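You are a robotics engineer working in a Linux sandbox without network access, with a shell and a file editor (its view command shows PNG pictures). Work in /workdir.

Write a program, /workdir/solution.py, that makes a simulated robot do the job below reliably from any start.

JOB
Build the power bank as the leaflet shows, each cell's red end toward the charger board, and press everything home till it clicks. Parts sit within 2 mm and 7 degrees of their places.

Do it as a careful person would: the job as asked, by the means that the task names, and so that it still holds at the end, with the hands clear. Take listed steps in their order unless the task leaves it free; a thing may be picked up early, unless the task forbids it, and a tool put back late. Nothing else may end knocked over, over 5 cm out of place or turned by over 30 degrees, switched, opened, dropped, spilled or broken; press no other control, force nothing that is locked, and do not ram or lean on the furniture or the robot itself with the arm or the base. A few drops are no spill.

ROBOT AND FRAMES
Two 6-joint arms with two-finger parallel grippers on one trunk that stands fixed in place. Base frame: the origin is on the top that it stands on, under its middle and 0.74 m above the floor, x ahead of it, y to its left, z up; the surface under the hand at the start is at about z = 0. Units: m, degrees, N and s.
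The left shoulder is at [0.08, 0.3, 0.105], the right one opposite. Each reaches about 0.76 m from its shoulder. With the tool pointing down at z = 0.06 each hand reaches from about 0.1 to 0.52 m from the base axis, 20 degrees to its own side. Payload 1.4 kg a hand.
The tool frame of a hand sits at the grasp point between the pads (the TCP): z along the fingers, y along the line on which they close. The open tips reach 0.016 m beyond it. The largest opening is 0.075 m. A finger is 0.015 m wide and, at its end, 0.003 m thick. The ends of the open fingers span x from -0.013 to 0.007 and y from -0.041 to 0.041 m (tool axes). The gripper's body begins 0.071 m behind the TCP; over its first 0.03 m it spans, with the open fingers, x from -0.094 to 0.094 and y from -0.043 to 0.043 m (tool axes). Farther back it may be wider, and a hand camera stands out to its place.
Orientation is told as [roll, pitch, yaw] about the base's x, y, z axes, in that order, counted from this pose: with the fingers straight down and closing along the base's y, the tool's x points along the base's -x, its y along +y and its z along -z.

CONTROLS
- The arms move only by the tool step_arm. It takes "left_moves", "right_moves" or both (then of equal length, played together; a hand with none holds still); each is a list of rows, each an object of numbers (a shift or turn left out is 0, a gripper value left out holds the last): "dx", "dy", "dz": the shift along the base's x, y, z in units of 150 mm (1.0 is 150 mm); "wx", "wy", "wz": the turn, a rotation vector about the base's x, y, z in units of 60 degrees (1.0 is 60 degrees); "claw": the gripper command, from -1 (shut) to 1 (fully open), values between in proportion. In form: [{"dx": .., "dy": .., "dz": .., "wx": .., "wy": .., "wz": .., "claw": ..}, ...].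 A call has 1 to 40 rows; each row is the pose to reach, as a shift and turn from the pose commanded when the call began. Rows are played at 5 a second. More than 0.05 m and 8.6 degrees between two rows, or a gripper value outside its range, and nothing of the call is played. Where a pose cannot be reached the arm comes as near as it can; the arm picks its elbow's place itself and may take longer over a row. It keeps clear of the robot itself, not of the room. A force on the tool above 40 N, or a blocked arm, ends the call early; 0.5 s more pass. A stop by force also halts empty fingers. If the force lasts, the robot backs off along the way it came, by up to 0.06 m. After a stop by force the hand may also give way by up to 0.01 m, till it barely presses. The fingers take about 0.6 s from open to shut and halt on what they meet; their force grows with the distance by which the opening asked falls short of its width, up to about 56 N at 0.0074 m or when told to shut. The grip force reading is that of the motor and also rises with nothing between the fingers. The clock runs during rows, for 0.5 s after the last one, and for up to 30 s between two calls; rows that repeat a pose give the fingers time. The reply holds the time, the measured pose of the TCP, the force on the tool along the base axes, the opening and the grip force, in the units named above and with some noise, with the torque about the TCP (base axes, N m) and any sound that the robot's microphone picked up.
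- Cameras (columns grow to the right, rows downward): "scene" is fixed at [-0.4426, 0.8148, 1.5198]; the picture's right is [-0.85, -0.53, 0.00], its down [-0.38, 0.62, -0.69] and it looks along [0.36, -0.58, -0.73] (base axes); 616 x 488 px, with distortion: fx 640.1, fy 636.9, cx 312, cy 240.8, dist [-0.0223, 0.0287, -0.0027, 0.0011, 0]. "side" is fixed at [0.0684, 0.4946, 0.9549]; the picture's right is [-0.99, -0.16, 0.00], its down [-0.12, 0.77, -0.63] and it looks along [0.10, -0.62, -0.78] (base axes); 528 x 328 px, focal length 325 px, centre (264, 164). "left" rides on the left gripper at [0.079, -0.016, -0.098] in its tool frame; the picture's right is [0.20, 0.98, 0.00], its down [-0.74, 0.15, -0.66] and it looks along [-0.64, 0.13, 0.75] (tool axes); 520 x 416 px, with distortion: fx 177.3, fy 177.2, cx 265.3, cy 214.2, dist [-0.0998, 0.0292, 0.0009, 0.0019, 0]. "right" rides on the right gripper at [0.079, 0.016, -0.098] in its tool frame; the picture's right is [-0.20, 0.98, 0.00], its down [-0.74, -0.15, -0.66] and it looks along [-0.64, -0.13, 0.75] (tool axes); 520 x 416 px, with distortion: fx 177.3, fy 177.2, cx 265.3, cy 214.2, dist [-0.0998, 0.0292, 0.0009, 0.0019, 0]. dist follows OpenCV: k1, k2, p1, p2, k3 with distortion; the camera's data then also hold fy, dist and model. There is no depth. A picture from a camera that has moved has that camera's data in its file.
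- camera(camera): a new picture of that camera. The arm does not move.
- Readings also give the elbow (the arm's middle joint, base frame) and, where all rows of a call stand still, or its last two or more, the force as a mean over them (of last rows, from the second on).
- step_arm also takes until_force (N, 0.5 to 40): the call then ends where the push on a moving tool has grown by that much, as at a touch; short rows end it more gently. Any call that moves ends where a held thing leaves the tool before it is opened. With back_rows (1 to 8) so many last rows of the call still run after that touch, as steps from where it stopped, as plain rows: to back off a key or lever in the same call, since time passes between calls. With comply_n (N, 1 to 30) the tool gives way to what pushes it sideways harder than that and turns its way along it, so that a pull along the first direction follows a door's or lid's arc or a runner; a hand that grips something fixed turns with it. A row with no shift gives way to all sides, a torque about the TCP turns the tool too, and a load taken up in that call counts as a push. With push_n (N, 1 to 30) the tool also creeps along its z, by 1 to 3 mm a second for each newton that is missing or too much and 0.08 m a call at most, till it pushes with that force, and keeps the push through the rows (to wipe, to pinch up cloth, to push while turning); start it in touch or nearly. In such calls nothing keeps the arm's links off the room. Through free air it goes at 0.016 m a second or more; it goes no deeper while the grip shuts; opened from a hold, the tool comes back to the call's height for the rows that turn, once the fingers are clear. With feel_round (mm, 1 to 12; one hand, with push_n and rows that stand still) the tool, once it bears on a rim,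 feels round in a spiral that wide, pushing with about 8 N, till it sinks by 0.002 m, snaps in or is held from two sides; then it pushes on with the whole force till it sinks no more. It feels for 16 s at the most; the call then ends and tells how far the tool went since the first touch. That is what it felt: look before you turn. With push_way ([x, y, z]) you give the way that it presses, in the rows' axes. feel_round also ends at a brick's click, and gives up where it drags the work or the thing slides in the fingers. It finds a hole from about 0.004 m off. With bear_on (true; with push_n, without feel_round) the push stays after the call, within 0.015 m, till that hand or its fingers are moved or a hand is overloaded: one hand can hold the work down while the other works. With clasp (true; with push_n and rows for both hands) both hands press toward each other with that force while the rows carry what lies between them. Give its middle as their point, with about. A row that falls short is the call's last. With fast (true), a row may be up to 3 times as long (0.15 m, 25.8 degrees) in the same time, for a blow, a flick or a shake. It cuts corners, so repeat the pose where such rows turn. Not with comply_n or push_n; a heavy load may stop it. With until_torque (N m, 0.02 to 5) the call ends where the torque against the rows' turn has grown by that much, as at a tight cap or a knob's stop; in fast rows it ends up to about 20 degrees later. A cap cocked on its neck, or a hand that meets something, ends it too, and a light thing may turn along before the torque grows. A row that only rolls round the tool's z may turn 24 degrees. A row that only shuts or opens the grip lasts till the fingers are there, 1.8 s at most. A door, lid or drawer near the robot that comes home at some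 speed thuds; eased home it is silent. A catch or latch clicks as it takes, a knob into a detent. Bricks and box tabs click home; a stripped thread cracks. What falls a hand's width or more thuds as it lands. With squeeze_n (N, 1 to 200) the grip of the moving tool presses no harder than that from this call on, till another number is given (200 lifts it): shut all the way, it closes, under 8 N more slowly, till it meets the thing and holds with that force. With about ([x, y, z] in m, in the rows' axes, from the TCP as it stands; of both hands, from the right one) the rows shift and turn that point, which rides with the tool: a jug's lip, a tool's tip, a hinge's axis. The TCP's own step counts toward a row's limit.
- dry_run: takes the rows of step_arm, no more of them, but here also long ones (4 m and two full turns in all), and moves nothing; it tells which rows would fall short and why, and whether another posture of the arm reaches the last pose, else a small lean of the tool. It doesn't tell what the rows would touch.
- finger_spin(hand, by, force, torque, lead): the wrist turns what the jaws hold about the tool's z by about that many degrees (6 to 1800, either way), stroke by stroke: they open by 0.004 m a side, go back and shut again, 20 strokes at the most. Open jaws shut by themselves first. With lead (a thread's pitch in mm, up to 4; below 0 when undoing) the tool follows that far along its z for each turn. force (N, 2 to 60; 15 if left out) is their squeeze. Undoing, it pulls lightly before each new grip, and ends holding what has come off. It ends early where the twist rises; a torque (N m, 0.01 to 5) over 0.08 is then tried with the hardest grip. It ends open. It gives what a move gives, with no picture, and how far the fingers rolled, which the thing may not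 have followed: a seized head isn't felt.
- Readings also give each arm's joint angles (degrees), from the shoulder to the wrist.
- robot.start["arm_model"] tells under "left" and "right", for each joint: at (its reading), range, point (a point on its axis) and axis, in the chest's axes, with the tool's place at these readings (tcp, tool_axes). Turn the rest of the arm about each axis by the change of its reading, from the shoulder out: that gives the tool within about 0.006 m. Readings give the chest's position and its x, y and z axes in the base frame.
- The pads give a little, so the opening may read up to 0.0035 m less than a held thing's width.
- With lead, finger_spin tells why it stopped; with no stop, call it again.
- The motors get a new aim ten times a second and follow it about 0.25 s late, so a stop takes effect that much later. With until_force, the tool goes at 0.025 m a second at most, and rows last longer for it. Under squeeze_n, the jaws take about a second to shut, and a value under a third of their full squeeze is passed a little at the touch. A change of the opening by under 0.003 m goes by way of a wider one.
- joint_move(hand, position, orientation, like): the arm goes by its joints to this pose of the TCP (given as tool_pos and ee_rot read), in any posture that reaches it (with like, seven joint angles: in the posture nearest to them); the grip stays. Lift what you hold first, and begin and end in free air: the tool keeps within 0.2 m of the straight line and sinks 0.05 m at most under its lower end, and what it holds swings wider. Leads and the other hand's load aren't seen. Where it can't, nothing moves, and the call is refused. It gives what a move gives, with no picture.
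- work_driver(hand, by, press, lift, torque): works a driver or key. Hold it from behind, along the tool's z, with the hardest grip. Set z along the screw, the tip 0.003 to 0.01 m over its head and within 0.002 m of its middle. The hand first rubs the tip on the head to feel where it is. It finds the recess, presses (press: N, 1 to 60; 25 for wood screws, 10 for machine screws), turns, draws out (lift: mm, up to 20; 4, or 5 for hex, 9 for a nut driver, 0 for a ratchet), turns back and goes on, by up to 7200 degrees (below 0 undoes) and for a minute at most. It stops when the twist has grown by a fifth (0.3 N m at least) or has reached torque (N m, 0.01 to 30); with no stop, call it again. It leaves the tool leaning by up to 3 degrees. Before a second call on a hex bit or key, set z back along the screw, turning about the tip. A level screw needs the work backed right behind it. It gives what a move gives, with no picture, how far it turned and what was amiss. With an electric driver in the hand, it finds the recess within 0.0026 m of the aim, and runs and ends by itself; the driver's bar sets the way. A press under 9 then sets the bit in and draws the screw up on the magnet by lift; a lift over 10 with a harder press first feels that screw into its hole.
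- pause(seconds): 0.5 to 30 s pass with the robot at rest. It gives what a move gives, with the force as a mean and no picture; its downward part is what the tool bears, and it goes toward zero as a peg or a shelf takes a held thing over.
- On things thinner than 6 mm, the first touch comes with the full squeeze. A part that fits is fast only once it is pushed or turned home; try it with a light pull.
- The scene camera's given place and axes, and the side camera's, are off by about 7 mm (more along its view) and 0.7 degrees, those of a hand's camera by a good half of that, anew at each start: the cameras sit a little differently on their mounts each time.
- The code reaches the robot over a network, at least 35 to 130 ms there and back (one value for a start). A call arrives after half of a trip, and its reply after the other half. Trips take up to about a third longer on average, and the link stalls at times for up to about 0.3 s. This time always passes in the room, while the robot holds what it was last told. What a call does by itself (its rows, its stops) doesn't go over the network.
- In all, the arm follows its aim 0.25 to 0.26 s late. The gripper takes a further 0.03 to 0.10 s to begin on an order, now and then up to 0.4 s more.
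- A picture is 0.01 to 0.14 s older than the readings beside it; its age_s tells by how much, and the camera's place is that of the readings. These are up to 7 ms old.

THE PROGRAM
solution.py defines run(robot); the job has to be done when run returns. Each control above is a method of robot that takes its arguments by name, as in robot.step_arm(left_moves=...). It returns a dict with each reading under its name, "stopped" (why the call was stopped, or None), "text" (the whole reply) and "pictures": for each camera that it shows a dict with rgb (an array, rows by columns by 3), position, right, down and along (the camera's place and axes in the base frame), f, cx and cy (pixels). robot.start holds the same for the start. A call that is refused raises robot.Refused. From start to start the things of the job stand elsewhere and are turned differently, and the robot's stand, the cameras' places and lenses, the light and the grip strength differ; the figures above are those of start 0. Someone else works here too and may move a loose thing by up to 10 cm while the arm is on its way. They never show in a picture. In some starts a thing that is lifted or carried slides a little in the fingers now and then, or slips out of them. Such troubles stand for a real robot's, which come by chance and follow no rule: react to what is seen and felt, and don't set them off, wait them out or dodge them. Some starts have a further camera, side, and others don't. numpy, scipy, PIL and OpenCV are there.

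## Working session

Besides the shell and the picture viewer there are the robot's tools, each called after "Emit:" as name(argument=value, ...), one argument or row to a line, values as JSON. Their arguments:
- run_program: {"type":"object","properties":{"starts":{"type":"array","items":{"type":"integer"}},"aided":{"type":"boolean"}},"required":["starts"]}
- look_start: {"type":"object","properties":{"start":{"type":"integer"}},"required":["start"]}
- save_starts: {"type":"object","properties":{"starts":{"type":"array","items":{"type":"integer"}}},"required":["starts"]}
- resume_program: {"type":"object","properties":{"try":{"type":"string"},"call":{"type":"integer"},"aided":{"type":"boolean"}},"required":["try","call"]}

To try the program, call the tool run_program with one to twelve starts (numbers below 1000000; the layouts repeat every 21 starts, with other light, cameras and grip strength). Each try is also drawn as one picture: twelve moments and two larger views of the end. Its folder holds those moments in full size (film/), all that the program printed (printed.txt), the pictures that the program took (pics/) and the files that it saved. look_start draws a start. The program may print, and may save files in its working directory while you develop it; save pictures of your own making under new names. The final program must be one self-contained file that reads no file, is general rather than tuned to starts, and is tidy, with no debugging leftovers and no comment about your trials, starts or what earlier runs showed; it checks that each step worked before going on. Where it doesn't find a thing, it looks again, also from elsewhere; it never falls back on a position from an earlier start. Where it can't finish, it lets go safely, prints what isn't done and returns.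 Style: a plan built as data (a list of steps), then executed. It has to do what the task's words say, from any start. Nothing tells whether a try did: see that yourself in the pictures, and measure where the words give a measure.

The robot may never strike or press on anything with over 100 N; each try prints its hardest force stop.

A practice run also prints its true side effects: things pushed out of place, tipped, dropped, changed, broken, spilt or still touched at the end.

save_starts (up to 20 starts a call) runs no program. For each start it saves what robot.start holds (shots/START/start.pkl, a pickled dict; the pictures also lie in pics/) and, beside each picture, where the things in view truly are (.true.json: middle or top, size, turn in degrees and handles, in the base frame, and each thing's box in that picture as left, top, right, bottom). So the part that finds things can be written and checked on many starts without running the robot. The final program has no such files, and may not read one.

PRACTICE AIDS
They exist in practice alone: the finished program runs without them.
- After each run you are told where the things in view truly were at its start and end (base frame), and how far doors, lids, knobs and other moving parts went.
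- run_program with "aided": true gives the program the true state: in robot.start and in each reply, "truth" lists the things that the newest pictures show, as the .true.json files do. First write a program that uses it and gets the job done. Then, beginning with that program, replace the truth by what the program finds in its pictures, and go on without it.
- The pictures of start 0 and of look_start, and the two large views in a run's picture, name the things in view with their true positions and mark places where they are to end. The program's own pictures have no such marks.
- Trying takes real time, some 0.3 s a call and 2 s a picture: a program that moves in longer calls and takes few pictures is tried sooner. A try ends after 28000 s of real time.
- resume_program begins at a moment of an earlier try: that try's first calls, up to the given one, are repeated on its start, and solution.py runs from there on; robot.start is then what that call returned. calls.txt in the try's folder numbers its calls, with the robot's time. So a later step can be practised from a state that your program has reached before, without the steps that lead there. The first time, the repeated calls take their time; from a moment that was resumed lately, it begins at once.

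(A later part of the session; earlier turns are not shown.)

```bash
cd /workdir; cat src/e_kit.py src/f_room.py src/g_grips.py
```

```text
# ---------------------------------------------------------------- the kit

@dataclass
class Hint:
    """A patch of colour that gives a part away: its sizes, where on the part it lies, and the
    headings that the part may have, counted from the patch's."""
    colour: str
    long: tuple
    short: tuple
    anchor: tuple
    headings: tuple


def around(*middles, reach=5):
    return tuple(m + d for m in middles for d in (-reach, 0, reach))


def strip_hints(colour):
    return [Hint(colour, (42, 85), (1, 50), (0, 0, 10), around(90, reach=6))]


HINTS = {
    'shell': [Hint('white', (110, 260), (45, 130), (0, 0, 15), around(0, reach=4) + (-9, 9))],
    'lid': [Hint('blue', (120, 225), (45, 105), (0, 0, 5), around(0, 180, reach=4))],
    'cell': [Hint('green', (38, 90), (10, 40), (4, 0, 0), around(0, 180, reach=8)),
             Hint('red', (8, 36), (4, 26), (-28.5, 0, 0), tuple(range(0, 360, 12)))],
    'strap': [Hint('orange', (45, 90), (7, 36), (0, 0, 5), around(90))],
    'board': [Hint('silver', (9, 30), (7, 24), (-4.5, y, 8), around(0, 90, 180, 270, reach=12)) for y in (-21, 21)],
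    'display': [Hint('cyan', (7, 28), (4, 22), (0, 0, 16), tuple(range(0, 180, 12)))],
    'cap': [Hint('blue', (6, 34), (4, 18), (0, 0, 8), (0,))],
    'red strip': strip_hints('red'), 'yellow strip': strip_hints('yellow'), 'black strip': strip_hints('shade'),
}

# The heights at which a part's frame may lie: on its holder or a tray, or on the table.
LEVELS = {
    'shell': (0,), 'lid': (16.4, 0), 'cell': (9, 14), 'strap': (10, 0), 'board': (13, 0), 'display': (0, 5),
    'cap': (0, 5), 'red strip': (5, 0), 'yellow strip': (5, 0), 'black strip': (5, 0),
}

# Points that show more of a colour than those opposite, and so tell a part's two ends apart.
TELLS = {
    'shell': ('red', PLUS_SIGNS),
    'lid': ('gap', np.array([(x, y, 5.4) for x in (-76, -72) for y in (-1, 3, 7)])),
}

LEAST_SUPPORT = {'black strip': 0.82}
LOOSE = spread(10, 10, 3, 0.3, 0.3, 10)
TILTED = spread(10, 10, 4, 3, 3, 10)


def merit(fit):
    return fit.support * fit.seen ** 0.3


def best_fit(view, kind, poses, span, doubt=None, others=(), reach=4):
    """The best fit that starts from one of the poses, or None if the picture bears none out."""
    shape, fits = LOOKS[kind], []
    doubt = (TILTED if kind == 'cell' else LOOSE) if doubt is None else doubt
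    for pose in view.search(shape, poses, span, others):
        fit = view.fit(shape, pose, doubt, others, reach=reach)
        if fit.support > LEAST_SUPPORT.get(kind, 0.6) and fit.seen > 0.35 and view.likeness(shape, fit.pose, others) > 0.5:
            fits.append(fit)
    return max(fits, key=merit, default=None)


def table_round(view, kind, pose):
    """The share of the ground round a part's foot that is bare table."""
    corners = carry(pose, SHAPES[kind].corners)
    ring = corners + 4 * unit((corners - corners.mean(0)) * (1, 1, 0))
    ring[:, 2] = corners[:, 2].min()
    shown = view.shows('table', ring)[view.in_sight(ring, [(SHAPES[kind], pose)])]
    return shown.mean() if len(shown) else 0.5


def on_its_level(kind, fit, bare):
    """The fit laid flat on one of the part's usual levels, if it is close to that; bare tells table from tray."""
    levels = sorted(LEVELS[kind])
    levels, reach = (levels[:1], 7) if bare > 0.6 else (levels[-1:], 4.5) if bare < 0.2 else (levels, 2.5)
    level = min(levels, key=lambda height: abs(height + 0.7 - fit.pose[2, 3])) + 0.7
    if abs(level - fit.pose[2, 3]) > reach or abs(fit.pose[2, 0]) > 0.1:
        return fit
    return blended(fit, Fit(levelled(fit.pose, level), spread(99, 99, 0.3, 0.2, 0.2, 99), fit.support, fit.seen))


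def tell(view, kind, pose):
    """How much the picture speaks for this pose, and against the one turned end for end."""
    colour, points = TELLS[kind]
    ends = [carry(pose, points * (s, s, 1)) for s in (1, -1)]
    tints = [view.tint_at(p[seen], colour).mean() if (seen := view.in_sight(p)).sum() >= 3 else np.nan for p in ends]
    return tints[0] - tints[1]


def sightings(view, kind, wanted, doubt=None, reach=4, levels=None, tilts=((0, 0, 0),), others=()):
    """Fits of all the parts of a kind that the view shows at places that are wanted."""
    found, levels = [], levels or LEVELS[kind]
    for hint in HINTS[kind]:
        for middle, long, short, angle in view.patches(hint.colour, levels[0] + hint.anchor[2]):
            known = any(SHAPES[kind].distance(carry(inverse(f.pose), middle)) < 5 for f in found)
            if known or not (hint.long[0] < long < hint.long[1] and hint.short[0] < short < hint.short[1] and wanted(middle)):
                continue
            spots = [view.on_level(view.pixels(middle), level + hint.anchor[2]) for level in levels]
            poses = [frame(spot, (0, 0, angle + turn)) @ frame(turn=tilt) @ frame(-np.array(hint.anchor))
                     for spot in spots for turn in hint.headings for tilt in tilts]
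            fit = best_fit(view, kind, poses, 5 + 0.1 * long, doubt, others, reach)
            if fit and kind in TELLS and tell(view, kind, fit.pose) < 0:
                fit = best_fit(view, kind, [fit.pose @ HALF_TURN], 3, doubt, others, reach)
            if fit and (kind not in TELLS or tell(view, kind, fit.pose) > 12):
                found.append(fit)
    return found


# ---------------------------------------------------------------- the room

# Balls that cover the hand but for its fingers: middle, radius, and the radius kept from the arm itself.
HAND_BALLS = np.array([(77, 16, -100, 23, 23), (-45, 0, -110, 48, 0), (-17, 36, -80, 26, 45), (-17, -36, -80, 26, 45),
                       (-15, 45, -55, 20, 28), (-15, -45, -55, 20, 28), (-45, 42, -65, 20, 0), (-45, -42, -65, 20, 0)], float)
LEAFLET_LEAN = np.radians(22)
CRUISE = 42


def load_of(opening, kind=None, hold=None):
    """The corners of the fingers, and of the part that they hold, in the hand's frame."""
    fingers = [finger_points(side, opening)[:2].reshape(-1, 3) for side in (-1, 1)]
    return np.vstack(fingers + ([carry(inverse(hold), SHAPES[kind].corners)] if kind else []))


def distance_to_segment(points, a, b):
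    share = np.clip((points - a) @ (b - a) / ((b - a) @ (b - a)), 0, 1)
    return length(points - a - share[:, None] * (b - a))


class Room:
    """What the arm keeps clear of. Until the wall and the leaflets are seen, it assumes them close by."""

    def __init__(self, chain):
        self.chain = chain
        self.wall = frame((300, -630, 0), (0, 0, -90))
        self.stand = frame((470, -300, 0))
        self.leaflets = np.arange(-500, 700, 10.0)

    def measure(self, views):
        """Finds the lines where the table meets the wall and the leaflets; their x points off the table."""
        self.wall = self.border(views, -90, range(270, 520, 4), np.arange(20, 420, 8.0)) @ frame((10, 0, 0))
        self.stand = self.border(views, 0, range(380, 560, 4), np.arange(-280, 100, 8.0))
        along = np.arange(-500, 700, 10.0)
        behind = carry(self.stand, [(x, y, 0) for y in along for x in (12, 20, 28)])
        bare = share_shown(views, 'table', behind).reshape(-1, 3).mean(1) > 0.6
        self.leaflets = along[ndimage.binary_opening(~ndimage.binary_opening(bare, np.ones(3)), np.ones(9))]

    def border(self, views, way, distances, along):
        best, distances = [], np.array(distances)
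        for turn in np.arange(-8, 8.1, 1):
            line_frame = frame(self.chain.foot, (0, 0, way + turn))
            points = carry(line_frame, [(x, y, 0) for x in distances for y in along])
            table = share_shown(views, 'table', points).reshape(len(distances), -1)
            steps = np.nan_to_num(table[:-4] + table[1:-3] - table[3:-1] - table[4:]).mean(1) / 2
            best.append((steps.max(), line_frame @ frame((distances[steps.argmax() + 2], 0, 0))))
        contrast, pose = max(best, key=first)
        if contrast < 0.15:
            raise Trouble("the table's border was not seen")
        return pose

    def gaps(self, points):
        """How far each point is from the wall, the leaflets and the mast."""
        x, y, z = carry(inverse(self.stand), points).T
        before = z * np.sin(LEAFLET_LEAN) - x * np.cos(LEAFLET_LEAN)
        beside = np.abs(y[:, None] - np.r_[self.leaflets, 1e4]).min(1) - 10
        return np.min([-carry(inverse(self.wall), points)[:, 0], np.maximum(before, beside), length(points[:, :2]) - 62], 0)

    def gap(self, joints, load):
        """The least room that the arm has, and its load: the corners of the fingers and of what they hold."""
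        hand, points, _ = self.chain.links(joints)
        balls, sizes, load = carry(hand, HAND_BALLS[:, :3]), HAND_BALLS[:, 3], carry(hand, load)
        column = self.chain.foot, self.chain.foot + (0, 0, 70)
        return np.concatenate([
            self.gaps(points[2:]) - (45, 48, 55, 45), self.gaps(balls) - sizes, self.gaps(load), balls[:, 2] - sizes,
            distance_to_segment(balls, *column) - HAND_BALLS[:, 4] - 30, distance_to_segment(load, *column) - 38,
            distance_to_segment(balls, points[1], points[2]) - HAND_BALLS[:, 4] - 27]).min()

    def strain(self, pose, load):
        """How awkward a pose of the hand is; inf if the arm cannot take it."""
        joints = self.chain.solve(pose)
        if joints is None:
            return np.inf
        slack, gap = self.chain.slack(joints), self.gap(joints, load)
        if slack < 2.5 or gap < 8:
            return np.inf
        return abs(joints[5]) / 60 + np.exp((10 - slack) / 5) + np.exp((25 - gap) / 10)

    def leg(self, a, b):
        """Joint angles from a to b, along which the fingertips' height changes evenly."""
        ends = self.chain.pose(a), self.chain.pose(b)
        count = int(max(np.abs(b - a).max() / 7, length(ends[1][:3, 3] - ends[0][:3, 3]) / 35)) + 2
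        path = []
        for share in np.sin(np.linspace(0, np.pi / 2, count + 1)[1:]) * 0.4 + np.linspace(0, 0.6, count + 1)[1:]:
            joints = a + share * (b - a)
            pose = self.chain.pose(joints)
            lack = ends[0][2, 3] + share * (ends[1][2, 3] - ends[0][2, 3]) - pose[2, 3]
            level = self.chain.solve(raised(pose, lack), joints)
            path.append(level if level is not None and (lack > 0 or self.chain.slack(level) > 2) else joints)
        return path

    def routes(self, start, goal, load):
        """The clear ways between two sets of joint angles: direct, or by poses nearer to the middle."""
        def hub(joints):
            swing = np.clip(joints[0], -30, 30)
            pose = frame(self.chain.foot + 240 * direction(swing) + (0, 0, 70), (0, 0, swing - joints[5])) @ DOWN
            return self.chain.solve(pose, np.r_[swing, 10, 100, 60, 90, joints[5]])

        least = min(self.gap(start, load) - 3, self.gap(goal, load) - 3, 15)
        for stops in ([], [hub(start)], [hub(goal)], [hub(start), hub(goal)]):
            stops = [start, *stops, goal]
            path = [joints for a, b in zip(stops, stops[1:]) for joints in self.leg(a, b)]
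            if all(self.gap(joints, load) > least for joints in path):
                yield path


def share_shown(views, colour, points):
    """For each point, the share of the views that show the colour there, the nearer ones counting more."""
    shown = np.array([view.shows(colour, points) for view in views])
    weights = np.array([length(points - view.camera[:3, 3]) ** -4 for view in views]) * np.isfinite(shown)
    return np.nansum(shown * weights, 0) / np.where(weights.any(0), weights.sum(0), np.nan)


# ---------------------------------------------------------------- grips

@dataclass
class Grip:
    """A way to hold a part: between which point's sides, turned how, how wide, and how far the tips
    reach beyond that point. One that does not fit serves only to move the part. To let go, the
    fingers open by the slack."""
    point: tuple
    yaw: float
    width: float
    depth: float
    fits: bool = True
    cost: float = 0.0
    slack: float = 4.0

    def hold(self, pitch=0, roll=0, skew=0):
        """The hand's pose in the part's frame."""
        return (frame(self.point, (0, 0, self.yaw + skew)) @ DOWN @ frame(turn=(0, pitch, 0)) @ frame(turn=(roll, 0, 0)) @
                frame((0, 0, self.depth)))


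def both_ways(point, yaw, *rest, **options):
    return [Grip(point, yaw + turn, *rest, **options) for turn in (0, 180)]


STRIP_GRIPS = both_ways((0, 0, 15), 90, 3, 0.5)
RED_STRIP_GRIPS = both_ways((0, 12, 15), 90, 3, 0.5) + both_ways((0, -12, 15), 90, 3, 0.5)
GRIPS = {
    'board': both_ways((-3, 0, 6.5), 0, 54.6, 0.8, slack=2.4),
    'cap': [Grip((0, 0, 11), 0, 8, 3, slack=3)],
    'display': [Grip((0, y, 12), 90, 14, 3, cost=abs(y) / 4, slack=2.6) for y in (-3, 0, 3)] + [Grip((0, 0, 11), 0, 18, 3, False)],
    'red strip': RED_STRIP_GRIPS, 'yellow strip': STRIP_GRIPS, 'black strip': STRIP_GRIPS,
    'cell': both_ways((0, 0, 0), 0, 18, 2.5) + both_ways((0, 0, 0), 90, 65, 3, False) +
            [grip for x in (-16, 16) for grip in both_ways((x, 0, 0), 0, 18, 2.5, cost=3)] +
            [grip for x in (-24, 24) for grip in both_ways((x, 0, 0), 0, 18, 0, False, 5)],
    'strap': [Grip((0, 0, 5), 90, 14, 2), Grip((0, 0, 5), 0, 68, 2, cost=1)],
    'lid': both_ways((0, 0, 4), 0, 68, 2),
    'shell': [grip for x in either_way((0, 20, 40)) for grip in both_ways((x, 0, 16), 0, 68, 2, cost=abs(x) / 15)],
}

# The turns about its upright axis that leave a part as it is.
TWINS = {'cap': range(0, 360, 15), 'display': (0, 180), 'strap': (0, 180),
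         'red strip': (0, 180), 'yellow strip': (0, 180), 'black strip': (0, 180)}

# How far the hand may pitch, roll and skew from a grip. The pads square the part up as they close.
LEANS = {
    'lid': ((0,), (0,), (0,)), 'shell': ((0, 12), (0,), (0,)), 'board': ((0, 12), (0,), (0,)), 'strap': ((0, 12, 24), (0, 10), (0,)),
    'cell': ((0, 12, 24, 35), (0, 12, 24), (0,)), 'cap': ((0, 12, 24, 35), (0, 10), (0,)),
    'display': ((0, 12, 24, 33), (0, 10), (0, 22)),
}


def twins(kind, pose):
    return [pose @ frame(turn=(0, 0, turn)) for turn in TWINS.get(kind, (0,))]


def finger_room(hand, openings, others, floor=-100):
    """The least distance of the fingers, and of the rest of the hand, from the other shapes and the floor."""
    skin = [SKIN[s] + (0, s * opening / 2, 0) for s in (-1, 1) for opening in openings]
    points = carry(hand, np.vstack(skin + [HAND_BALLS[:, :3]]))
    sizes = np.r_[np.zeros(len(points) - len(HAND_BALLS)), HAND_BALLS[:, 3]]
    gaps = [(shape.distance(carry(inverse(pose), points)) - sizes).min() for shape, pose in others
            if (length(points - carry(pose, shape.middle)) - sizes).min() < shape.radius + 3]
    return min(gaps + [points[:, 2].min() - floor])


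def underside(kind, pose):
    return carry(pose, SHAPES[kind].corners)[:, 2].min()


def drawn_back(hand, load, height):
    """The hand drawn back along its fingers until none of its load is under that height."""
    lack = max(0, height - carry(hand, load)[:, 2].min())
    return hand @ frame((0, 0, lack / hand[2, 2]))


@dataclass
class Pick:
    """A grip on a part: the hand's pose in the part's frame, its opening, and its hold once the part is lifted."""
    grip: Grip
    reach: np.ndarray
    opening: float
    hold: np.ndarray
    cost: float


def picks(room, kind, pose, others):
    """The picks that the arm can make, roughly the easiest first."""
    leans = itertools.product(*map(either_way, LEANS.get(kind, ((0, 12, 24), (0,), (0,)))))
    ways = [(grip.cost + sum((np.abs(lean) / (12, 8, 7)) ** 1.5), grip, lean) for lean in leans for grip in GRIPS[kind]]
    floor = min(underside(kind, pose), 5) - 0.5
    for cost, grip, lean in sorted(ways, key=first):
        width = grip.width + abs(lean[2]) / 5
        load = load_of(min(width + 8, 75))
        for twin in twins(kind, np.eye(4)):
            reach = twin @ grip.hold(*lean)
            strain = room.strain(pose @ reach, load)
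            if strain < np.inf and room.strain(drawn_back(pose @ reach, load, CRUISE + 8), load) < np.inf:
                for spare in (6, 4, 2.2):
                    opening = min(width + 2 * spare, 75)
                    if finger_room(pose @ reach, (opening, grip.width), others, floor) > 0.6:
                        yield Pick(grip, reach, opening, grip.hold(lean[0]), cost + strain + (6 - spare) / 2)
                        break


def drop_height(hand, grip, others):
    """How far above this pose the fingers must stay so that they have room to let go."""
    for height in np.arange(0, 22, 0.5):
        if finger_room(raised(hand, height), (grip.width, grip.width + grip.slack - 0.4), others) > 0.4:
            return height
    return np.inf


def landings(room, kind, hold, grip, stages, others):
    """The turns with which the part, held so, can pass the stages and be let go: each after its cost, the best first."""
    load = load_of(grip.width, kind, hold)
    options = [(room.strain(stages[-1] @ turn @ hold, load), turn) for turn in twins(kind, np.eye(4)) if grip.fits]
    options = [(strain + drop_height(stages[-1] @ turn @ hold, grip, others) / 2, turn)
               for strain, turn in sorted(options, key=first)[:6]
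               if strain < np.inf and room.strain(drawn_back(stages[0] @ turn @ hold, load, CRUISE), load) < np.inf]
    return sorted((option for option in options if option[0] < np.inf), key=first)
```

```bash
cd /workdir; cat src/h_bench.py
```

```text
# ---------------------------------------------------------------- the bench

# Places to look from: bearing and distance from the arm's foot, the hand's yaw and its pitch.
FIRST_LOOKS = [(45, 200, 0, 0), (20, 200, 0, 0), (-5, 200, 0, 0), (-30, 200, 0, 0)]
FURTHER_LOOKS = [(-55, 200, 0, 0), (-80, 190, 20, 0), (-55, 350, 0, -12), (-35, 400, 0, -15), (-5, 370, 0, -12),
                 (25, 390, 0, -15), (50, 330, 0, -10), (65, 200, 0, 0), (30, 170, 0, 22), (-35, 170, 0, 22)]

# The hand's yaw, pitch and roll, and its distance, for the looks at the shell that calibrate the arm.
TOUR = [(0, 0, 0, 60), (45, -20, 0, 70), (95, 0, 0, 60), (55, 15, 0, 80), (10, 0, 20, 70), (0, 22, 0, 70),
        (-10, 0, -20, 70), (-55, 15, 0, 80), (-95, 0, 0, 60), (-45, -20, 0, 70), (0, -25, 0, 80)]

ROUGH = spread(20, 20, 10, 4, 4, 8)
ARM_SLACK = spread(0.6, 0.6, 0.6, 0.3, 0.3, 0.3)
RESTING = spread(4, 4, 1, 0.6, 0.6, 4)
ASKEW = spread(6, 6, 5, 12, 12, 10)
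SEATED = spread(1, 1, 1.5, 2, 2, 2)
GRIPPED = spread(0.7, 0.6, 0.8, 0.7, 0.7, 0.9)
STEADY = spread(0.2, 0.6, 0.25, 0.7, 0.4, 0.9)
SLID = spread(0.8, 0.6, 4, 0.7, 1, 0.9)
SWUNG = spread(0, 0, 0, 0, 8, 0)
TABLE = np.stack(np.meshgrid(np.arange(-60, 540, 5.0), np.arange(-740, 100, 5.0), [0], indexing='ij'), -1)[:, :, 0]


def camera_pose(picture):
    return from_axes(1000 * np.array(picture['position']), picture['right'], picture['down'], picture['along'])


@dataclass(eq=False)
class Part:
    kind: str
    pose: np.ndarray
    worth: float = 0.0
    askew: bool = False
    tried: list = field(default_factory=list)

    @property
    def body(self):
        return SHAPES[self.kind], self.pose

    @property
    def middle(self):
        return carry(self.pose, SHAPES[self.kind].middle)

    def overlaps(self, other):
        if other.kind == self.kind and length((other.middle - self.middle)[:2]) < 16:
            return True
        return any(SHAPES[a.kind].distance(carry(inverse(a.pose), b.middle)) < 3 for a, b in ((self, other), (other, self)))


class Bench:
    """Moves the hand about, and keeps what its camera has shown of the things on the table."""

    def __init__(self, robot):
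        self.robot, self.arm = robot, Arm(robot)
        self.room = Room(self.arm.chain)
        picture = robot.start['pictures']['right']
        self.lens, self.gains = Lens(picture), np.ones(3, np.float32)
        self.mount = self.given = inverse(self.arm.reading @ TIP) @ camera_pose(picture)
        self.shell = None
        self.loose = []
        self.seated = []
        self.held = self.grip = None
        self.placed = False
        self.bare = np.zeros(TABLE.shape[:2], bool)

    def assembly(self):
        """The shell and what is seated in it; the seated parts' poses are kept in the shell's frame."""
        return [(SHAPES['shell'], self.shell)] + [(SHAPES[p.kind], self.shell @ p.pose) for p in self.seated]

    def others(self, but=None):
        return self.assembly() + [part.body for part in self.loose if part is not but and part.worth > 0.2]

    def load(self, opening=None):
        """The corners of the fingers and of the held part, whose pose is kept in the hand's frame."""
        opening = max(self.arm.opening, opening or 0)
        return load_of(opening, self.held.kind, inverse(self.held.pose)) if self.held else load_of(opening)

    def in_hand(self, view):
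        return [(SHAPES[self.held.kind], view.hand @ self.held.pose)] if self.held else []

    def way(self, pose, opening=None):
        """Joint angles that lead to the pose over the top of everything on the table."""
        chain, start, load = self.arm.chain, self.arm.goal, self.load(opening)
        up = chain.solve(drawn_back(chain.pose(start), load, CRUISE), start)
        over, goal = chain.solve(drawn_back(pose, load, CRUISE)), chain.solve(pose)
        if over is None or goal is None:
            raise Unreachable('a pose is out of reach')
        up = start if up is None else up
        rise, sink = (self.room.leg(a, b) if np.abs(a - b).max() > 0.3 else [] for a, b in ((start, up), (over, goal)))
        for route in self.room.routes(up, over, load):
            if self.arm.allows(rise + route + sink, opening):
                return rise + route + sink
        raise Unreachable('there is no clear way')

    def can_reach(self, *poses, opening=None):
        try:
            return all(self.way(pose, opening) is not None for pose in poses)
        except Unreachable:
            return False

    def travel(self, pose, opening=None):
        self.arm.play(self.way(pose, opening), opening)

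    def look(self):
        reply = self.robot.camera(camera='right')
        self.arm.listen(reply)
        picture = reply['pictures']['right']
        joints = self.arm.told.solve(camera_pose(picture) @ inverse(self.given), self.arm.joints)
        return View(picture['rgb'] * self.gains, self.lens, joints, self.arm.chain.pose(joints), self.mount, self.arm.opening)

    def looks_from(self, poses, openings=(None,)):
        """The views from those of the poses that the arm can take."""
        for pose, opening in zip(poses, itertools.cycle(openings)):
            if self.room.strain(pose, self.load(opening)) < np.inf:
                with contextlib.suppress(Unreachable):
                    self.travel(pose, opening)
                    yield self.look()

    def outlooks(self, places):
        return [frame(self.arm.chain.foot + distance * direction(bearing) + (0, 0, 110), (0, 0, bearing + yaw)) @
                frame(turn=(0, pitch, 0)) @ DOWN for bearing, distance, yaw, pitch in places]

    def tour(self):
        bearing = heading(self.shell[:3, 3] - self.arm.chain.foot)
        poses = [frame(self.shell[:3, 3] + (0, 0, 24), (0, 0, bearing + yaw)) @ frame(turn=(roll, pitch, 0)) @ DOWN @
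                 frame((ahead, 0, -distance)) for ahead in (-30, -85, 25) for yaw, pitch, roll, distance in TOUR]
        return [drawn_back(pose, load_of(75), CRUISE + 25) for pose in poses]

    def get_bearings(self):
        """Finds the camera's true place on the hand, the arm's errors, the room and the parts."""
        views = list(self.looks_from(self.outlooks(FIRST_LOOKS), (75, 15)))
        grey = np.mean([view.rgb[375:410, 260:330].mean((0, 1)) for view in views], 0)
        self.gains = self.gains * (grey.mean() / grey)
        for view in views:
            view.rgb *= grey.mean() / grey
        self.fit_mount(views)
        further = self.looks_from(self.outlooks(FURTHER_LOOKS))
        while not self.calibrate(views):
            views.append(next(further, None))
            if views[-1] is None:
                raise Trouble('the shell is nowhere to be seen')
        for _ in range(4):
            tour = list(itertools.islice(self.looks_from(self.tour(), (75, 15)), len(TOUR)))
            self.fit_mount(views + tour)
            agreeing = self.calibrate(tour + views)
            views = tour + views[:12]
            self.room.measure(views)
            if agreeing >= 10:
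                break
            views = list(self.looks_from(self.outlooks(FIRST_LOOKS), (75, 15)))
            self.calibrate(views)
        else:
            raise Trouble('the views of the shell do not agree')
        further = list(self.looks_from(self.outlooks(FURTHER_LOOKS), (15,)))
        self.room.measure(views + further)
        for view in views[-4:] + further:
            self.notice(view)

    def fit_mount(self, views):
        self.mount = find_mount(views, self.given)
        for view in views:
            view.mount = self.mount

    def calibrate(self, views):
        """Fits the arm's errors and the shell's pose to the views; tells how many of them agree."""
        sights = [(view, fit) for view in views
                  for fit in sightings(view, 'shell', lambda spot: spot[0] < 450 and spot[1] < 0, ROUGH, 6)
                  if fit.support > 0.75 and fit.seen > 0.5]
        if not sights:
            return 0
        self.shell, misfits = self.arm.chain.calibrate(sights)
        for view in views:
            view.hand = self.arm.chain.pose(view.joints)
        return (misfits < 4).sum() if np.mean(misfits < 4) > 0.7 else 1

    def on_table(self, spot):
        """Whether a loose part of the kit can lie at this spot."""
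        ahead, aside = carry(inverse(self.room.stand), spot)[:2]
        free = np.abs(self.room.leaflets - aside).min(initial=99) > 10
        inside = (np.abs(carry(inverse(self.shell), spot)[:2]) < (89, 34)).all()
        return -750 < carry(inverse(self.room.wall), spot)[0] < 0 and ahead < 35 * free and spot[0] > 0 and not inside

    def notice(self, view, within=600):
        """Takes note of the bare table and of the loose parts that the view shows near the hand."""
        self.bare |= view.shows('table', TABLE.reshape(-1, 3)).reshape(self.bare.shape) == 1
        for kind in HINTS:
            if kind != 'shell':
                for fit in sightings(view, kind, lambda spot: self.on_table(spot) and length((spot - view.hand[:3, 3])[:2]) < within):
                    self.note(Part(kind, fit.pose, merit(fit) ** 4 * 200 / length(fit.pose[:3, 3] - view.camera[:3, 3])))

    def note(self, part):
        """Adds the part to the loose ones, unless one that was seen better lies in its place."""
        rivals = [old for old in self.loose if old.overlaps(part)]
        if all(part.worth > old.worth * (0.7 if old.kind == part.kind else 1) for old in rivals):
            self.loose = [old for old in self.loose if old not in rivals] + [part]

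    def find(self, kind):
        """A loose part of that kind: one that lies askew, else the likeliest. Looks round if none is known."""
        views = self.looks_from(self.outlooks(FIRST_LOOKS + FURTHER_LOOKS), (15,))
        while not (known := [part for part in self.loose if part.kind == kind]):
            view = next(views, None)
            if view is None:
                raise Trouble(f'no {kind} is to be seen')
            self.notice(view)
        return max(known, key=lambda part: (part.askew, part.worth))

    def vantages(self, part, eyes):
        """Poses of the hand from which the camera shows the part whole, and otherwise than from these eyes."""
        load, now, options = load_of(75), self.arm.pose, []
        bearing = heading(part.middle - self.arm.chain.foot)
        for yaw, pitch, x, y in itertools.product(range(-90, 91, 30), (0, -20, 20), (-30, 15, 55, 95), (-105, -50, 16, 80, 135)):
            pose = frame(part.middle, (0, 0, bearing + yaw)) @ frame(turn=(0, pitch, 0)) @ DOWN @ frame((-x, -y, -30))
            pose = drawn_back(pose, load, CRUISE + 8)
            ray = part.middle - carry(pose, self.mount[:3, 3])
            apart = min((angle_between(part.middle - eye, ray) for eye in eyes), default=90)
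            edgewise = max(0, 0.57 - abs(unit(ray) @ part.pose[:3, 0])) * ('strip' in part.kind)
            options.append((max(0, 40 - apart) / 4 + length(ray) / 25 + 25 * edgewise + abs(pitch) / 20 +
                            abs(wrapped(heading(pose[:3, 0]) - heading(now[:3, 0]))) / 60, pose))

        def rated(cost, pose):
            shown = View(None, self.lens, None, pose, self.mount, 75).in_sight(carry(part.pose, SHAPES[part.kind].corners))
            return (cost + 12 * (1 - shown.mean()) + self.room.strain(pose, load) if shown.mean() > 0.6 else np.inf), pose

        options = itertools.starmap(rated, sorted(options, key=first))
        return [pose for _, pose in sorted(itertools.islice(filter(lambda o: o[0] < np.inf, options), 16), key=first)]

    def locate(self, part):
        """Looks at a loose part from two sides; returns its fit, or forgets the part if it is not there."""
        eyes, fits, bare, view = [], [], [], None
        while len(fits) < 2 and len(eyes) < 3 + 2 * len(fits):
            if not (views := list(itertools.islice(self.looks_from(self.vantages(part, eyes), (75,)), 1))):
                break
            view, = views
            eyes.append(view.camera[:3, 3])
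            if fit := self.sight_loose(view, part, 6 if fits else 12):
                fits.append(view.loosened(fit, ARM_SLACK))
                bare.append(table_round(view, part.kind, fit.pose))
                part.pose, part.worth = fit.pose, 9
        if fits:
            fit = functools.reduce(blended, fits)
            fit = fit if part.askew else on_its_level(part.kind, fit, np.mean(bare))
            part.pose = fit.pose
        else:
            self.loose.remove(part)
        if view:
            self.notice(view, 150 if fits else 600)
        return fit if fits else None

    def sight_loose(self, view, part, span):
        """A fit of a loose part near where it is thought to be, or None."""
        steps = [(0, 0, 0, 0, 0, turn) for turn in (-span / 2, 0, span / 2)]
        if part.askew and span > 6:
            steps += [(0, 0, height, *tilt, 0) for height in (3, 7) for tilt in ((0, 0), (15, 0), (-15, 0), (0, 15), (0, -15))]
        poses = [part.pose @ frame(step[:3], step[3:]) for step in steps]
        return best_fit(view, part.kind, poses, span, ASKEW if part.askew else None, self.assembly())

    def sight_shell(self, view):
        """Updates the shell's pose from the view; tells whether it shows the shell."""
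        others = self.assembly()[1:] + self.in_hand(view)
        level = levelled(self.shell, self.shell[2, 3])
        fit = view.fit(SHAPES['shell'], level, RESTING, others, self.shell)
        for turns, span in (((-3, 0, 3), 8), (range(-12, 13, 3), 25)):
            if fit.support < 0.88:
                found = best_fit(view, 'shell', [level @ frame(turn=(0, 0, turn)) for turn in turns], span, RESTING, others)
                fit = max(filter(None, (fit, found)), key=merit)
        shown = fit.seen > 0.17 and fit.support > (0.68 if length(offset(fit.pose, self.shell)) < 3 else 0.8)
        if shown:
            self.shell = fit.pose
        return shown

    def find_shell(self):
        """Looks for the shell round where it was, and then all over the table."""
        hint, = HINTS['shell']
        for view in self.looks_from(self.tour()[::5] + self.outlooks(FIRST_LOOKS + FURTHER_LOOKS)):
            old = self.shell
            guesses = [frame((*middle[:2], 0), (0, 0, angle + 180 * (abs(wrapped(angle - heading(old[:3, 0]))) > 90)))
                       for middle, long, short, angle in view.patches(hint.colour, hint.anchor[2])
                       if hint.long[0] < long < hint.long[1] and hint.short[0] < short < hint.short[1]]
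            for self.shell in [old] + guesses:
                if self.sight_shell(view):
                    return
            self.shell = old
        raise Trouble('the shell is nowhere to be seen')

    def sight_held(self, view, doubt, others=()):
        """Updates the held part's pose in the hand from the view; tells whether it shows the part.

        The pads keep the part square between them: it can only have slid along them or, if it is long, swung.
        """
        held, shape = self.held, SHAPES[self.held.kind]
        pose = view.hand @ held.pose
        axes = np.kron(np.eye(2), view.hand[:3, :3])
        axes[:3, 3:] = np.radians(np.cross(axes[3:, 3:].T, pose[:3, 3] - view.hand[:3, 3])).T
        fit = view.fit(shape, pose, axes @ doubt @ axes.T, others)
        moved = abs(offset(inverse(view.hand) @ fit.pose, held.pose)[2]) > 1.3
        if fit.support < 0.85 or moved:
            long = np.ptp(carry(held.pose, shape.corners)[:, 0]) > 40
            starts = [raised(view.hand @ frame(turn=(0, swing, 0)) @ held.pose, -drop)
                      for swing in (range(-24, 25, 6) if long else (0,)) for drop in range(-4, 11, 2)]
            wide = axes @ (SLID + long * SWUNG) @ axes.T
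            slipped = max((view.fit(shape, pose, wide, others, start, 3)
                           for start in view.search(shape, starts, 0.5, others)), key=merit, default=fit)
            if slipped.support > fit.support + (-0.01 if moved else 0.12):
                fit = slipped
        if fit.support > 0.45:
            held.pose = nudged(held.pose, offset(inverse(view.hand) @ fit.pose, held.pose) * (1, 0, 1, 0, 1, 0))
        return fit.support > 0.45
```

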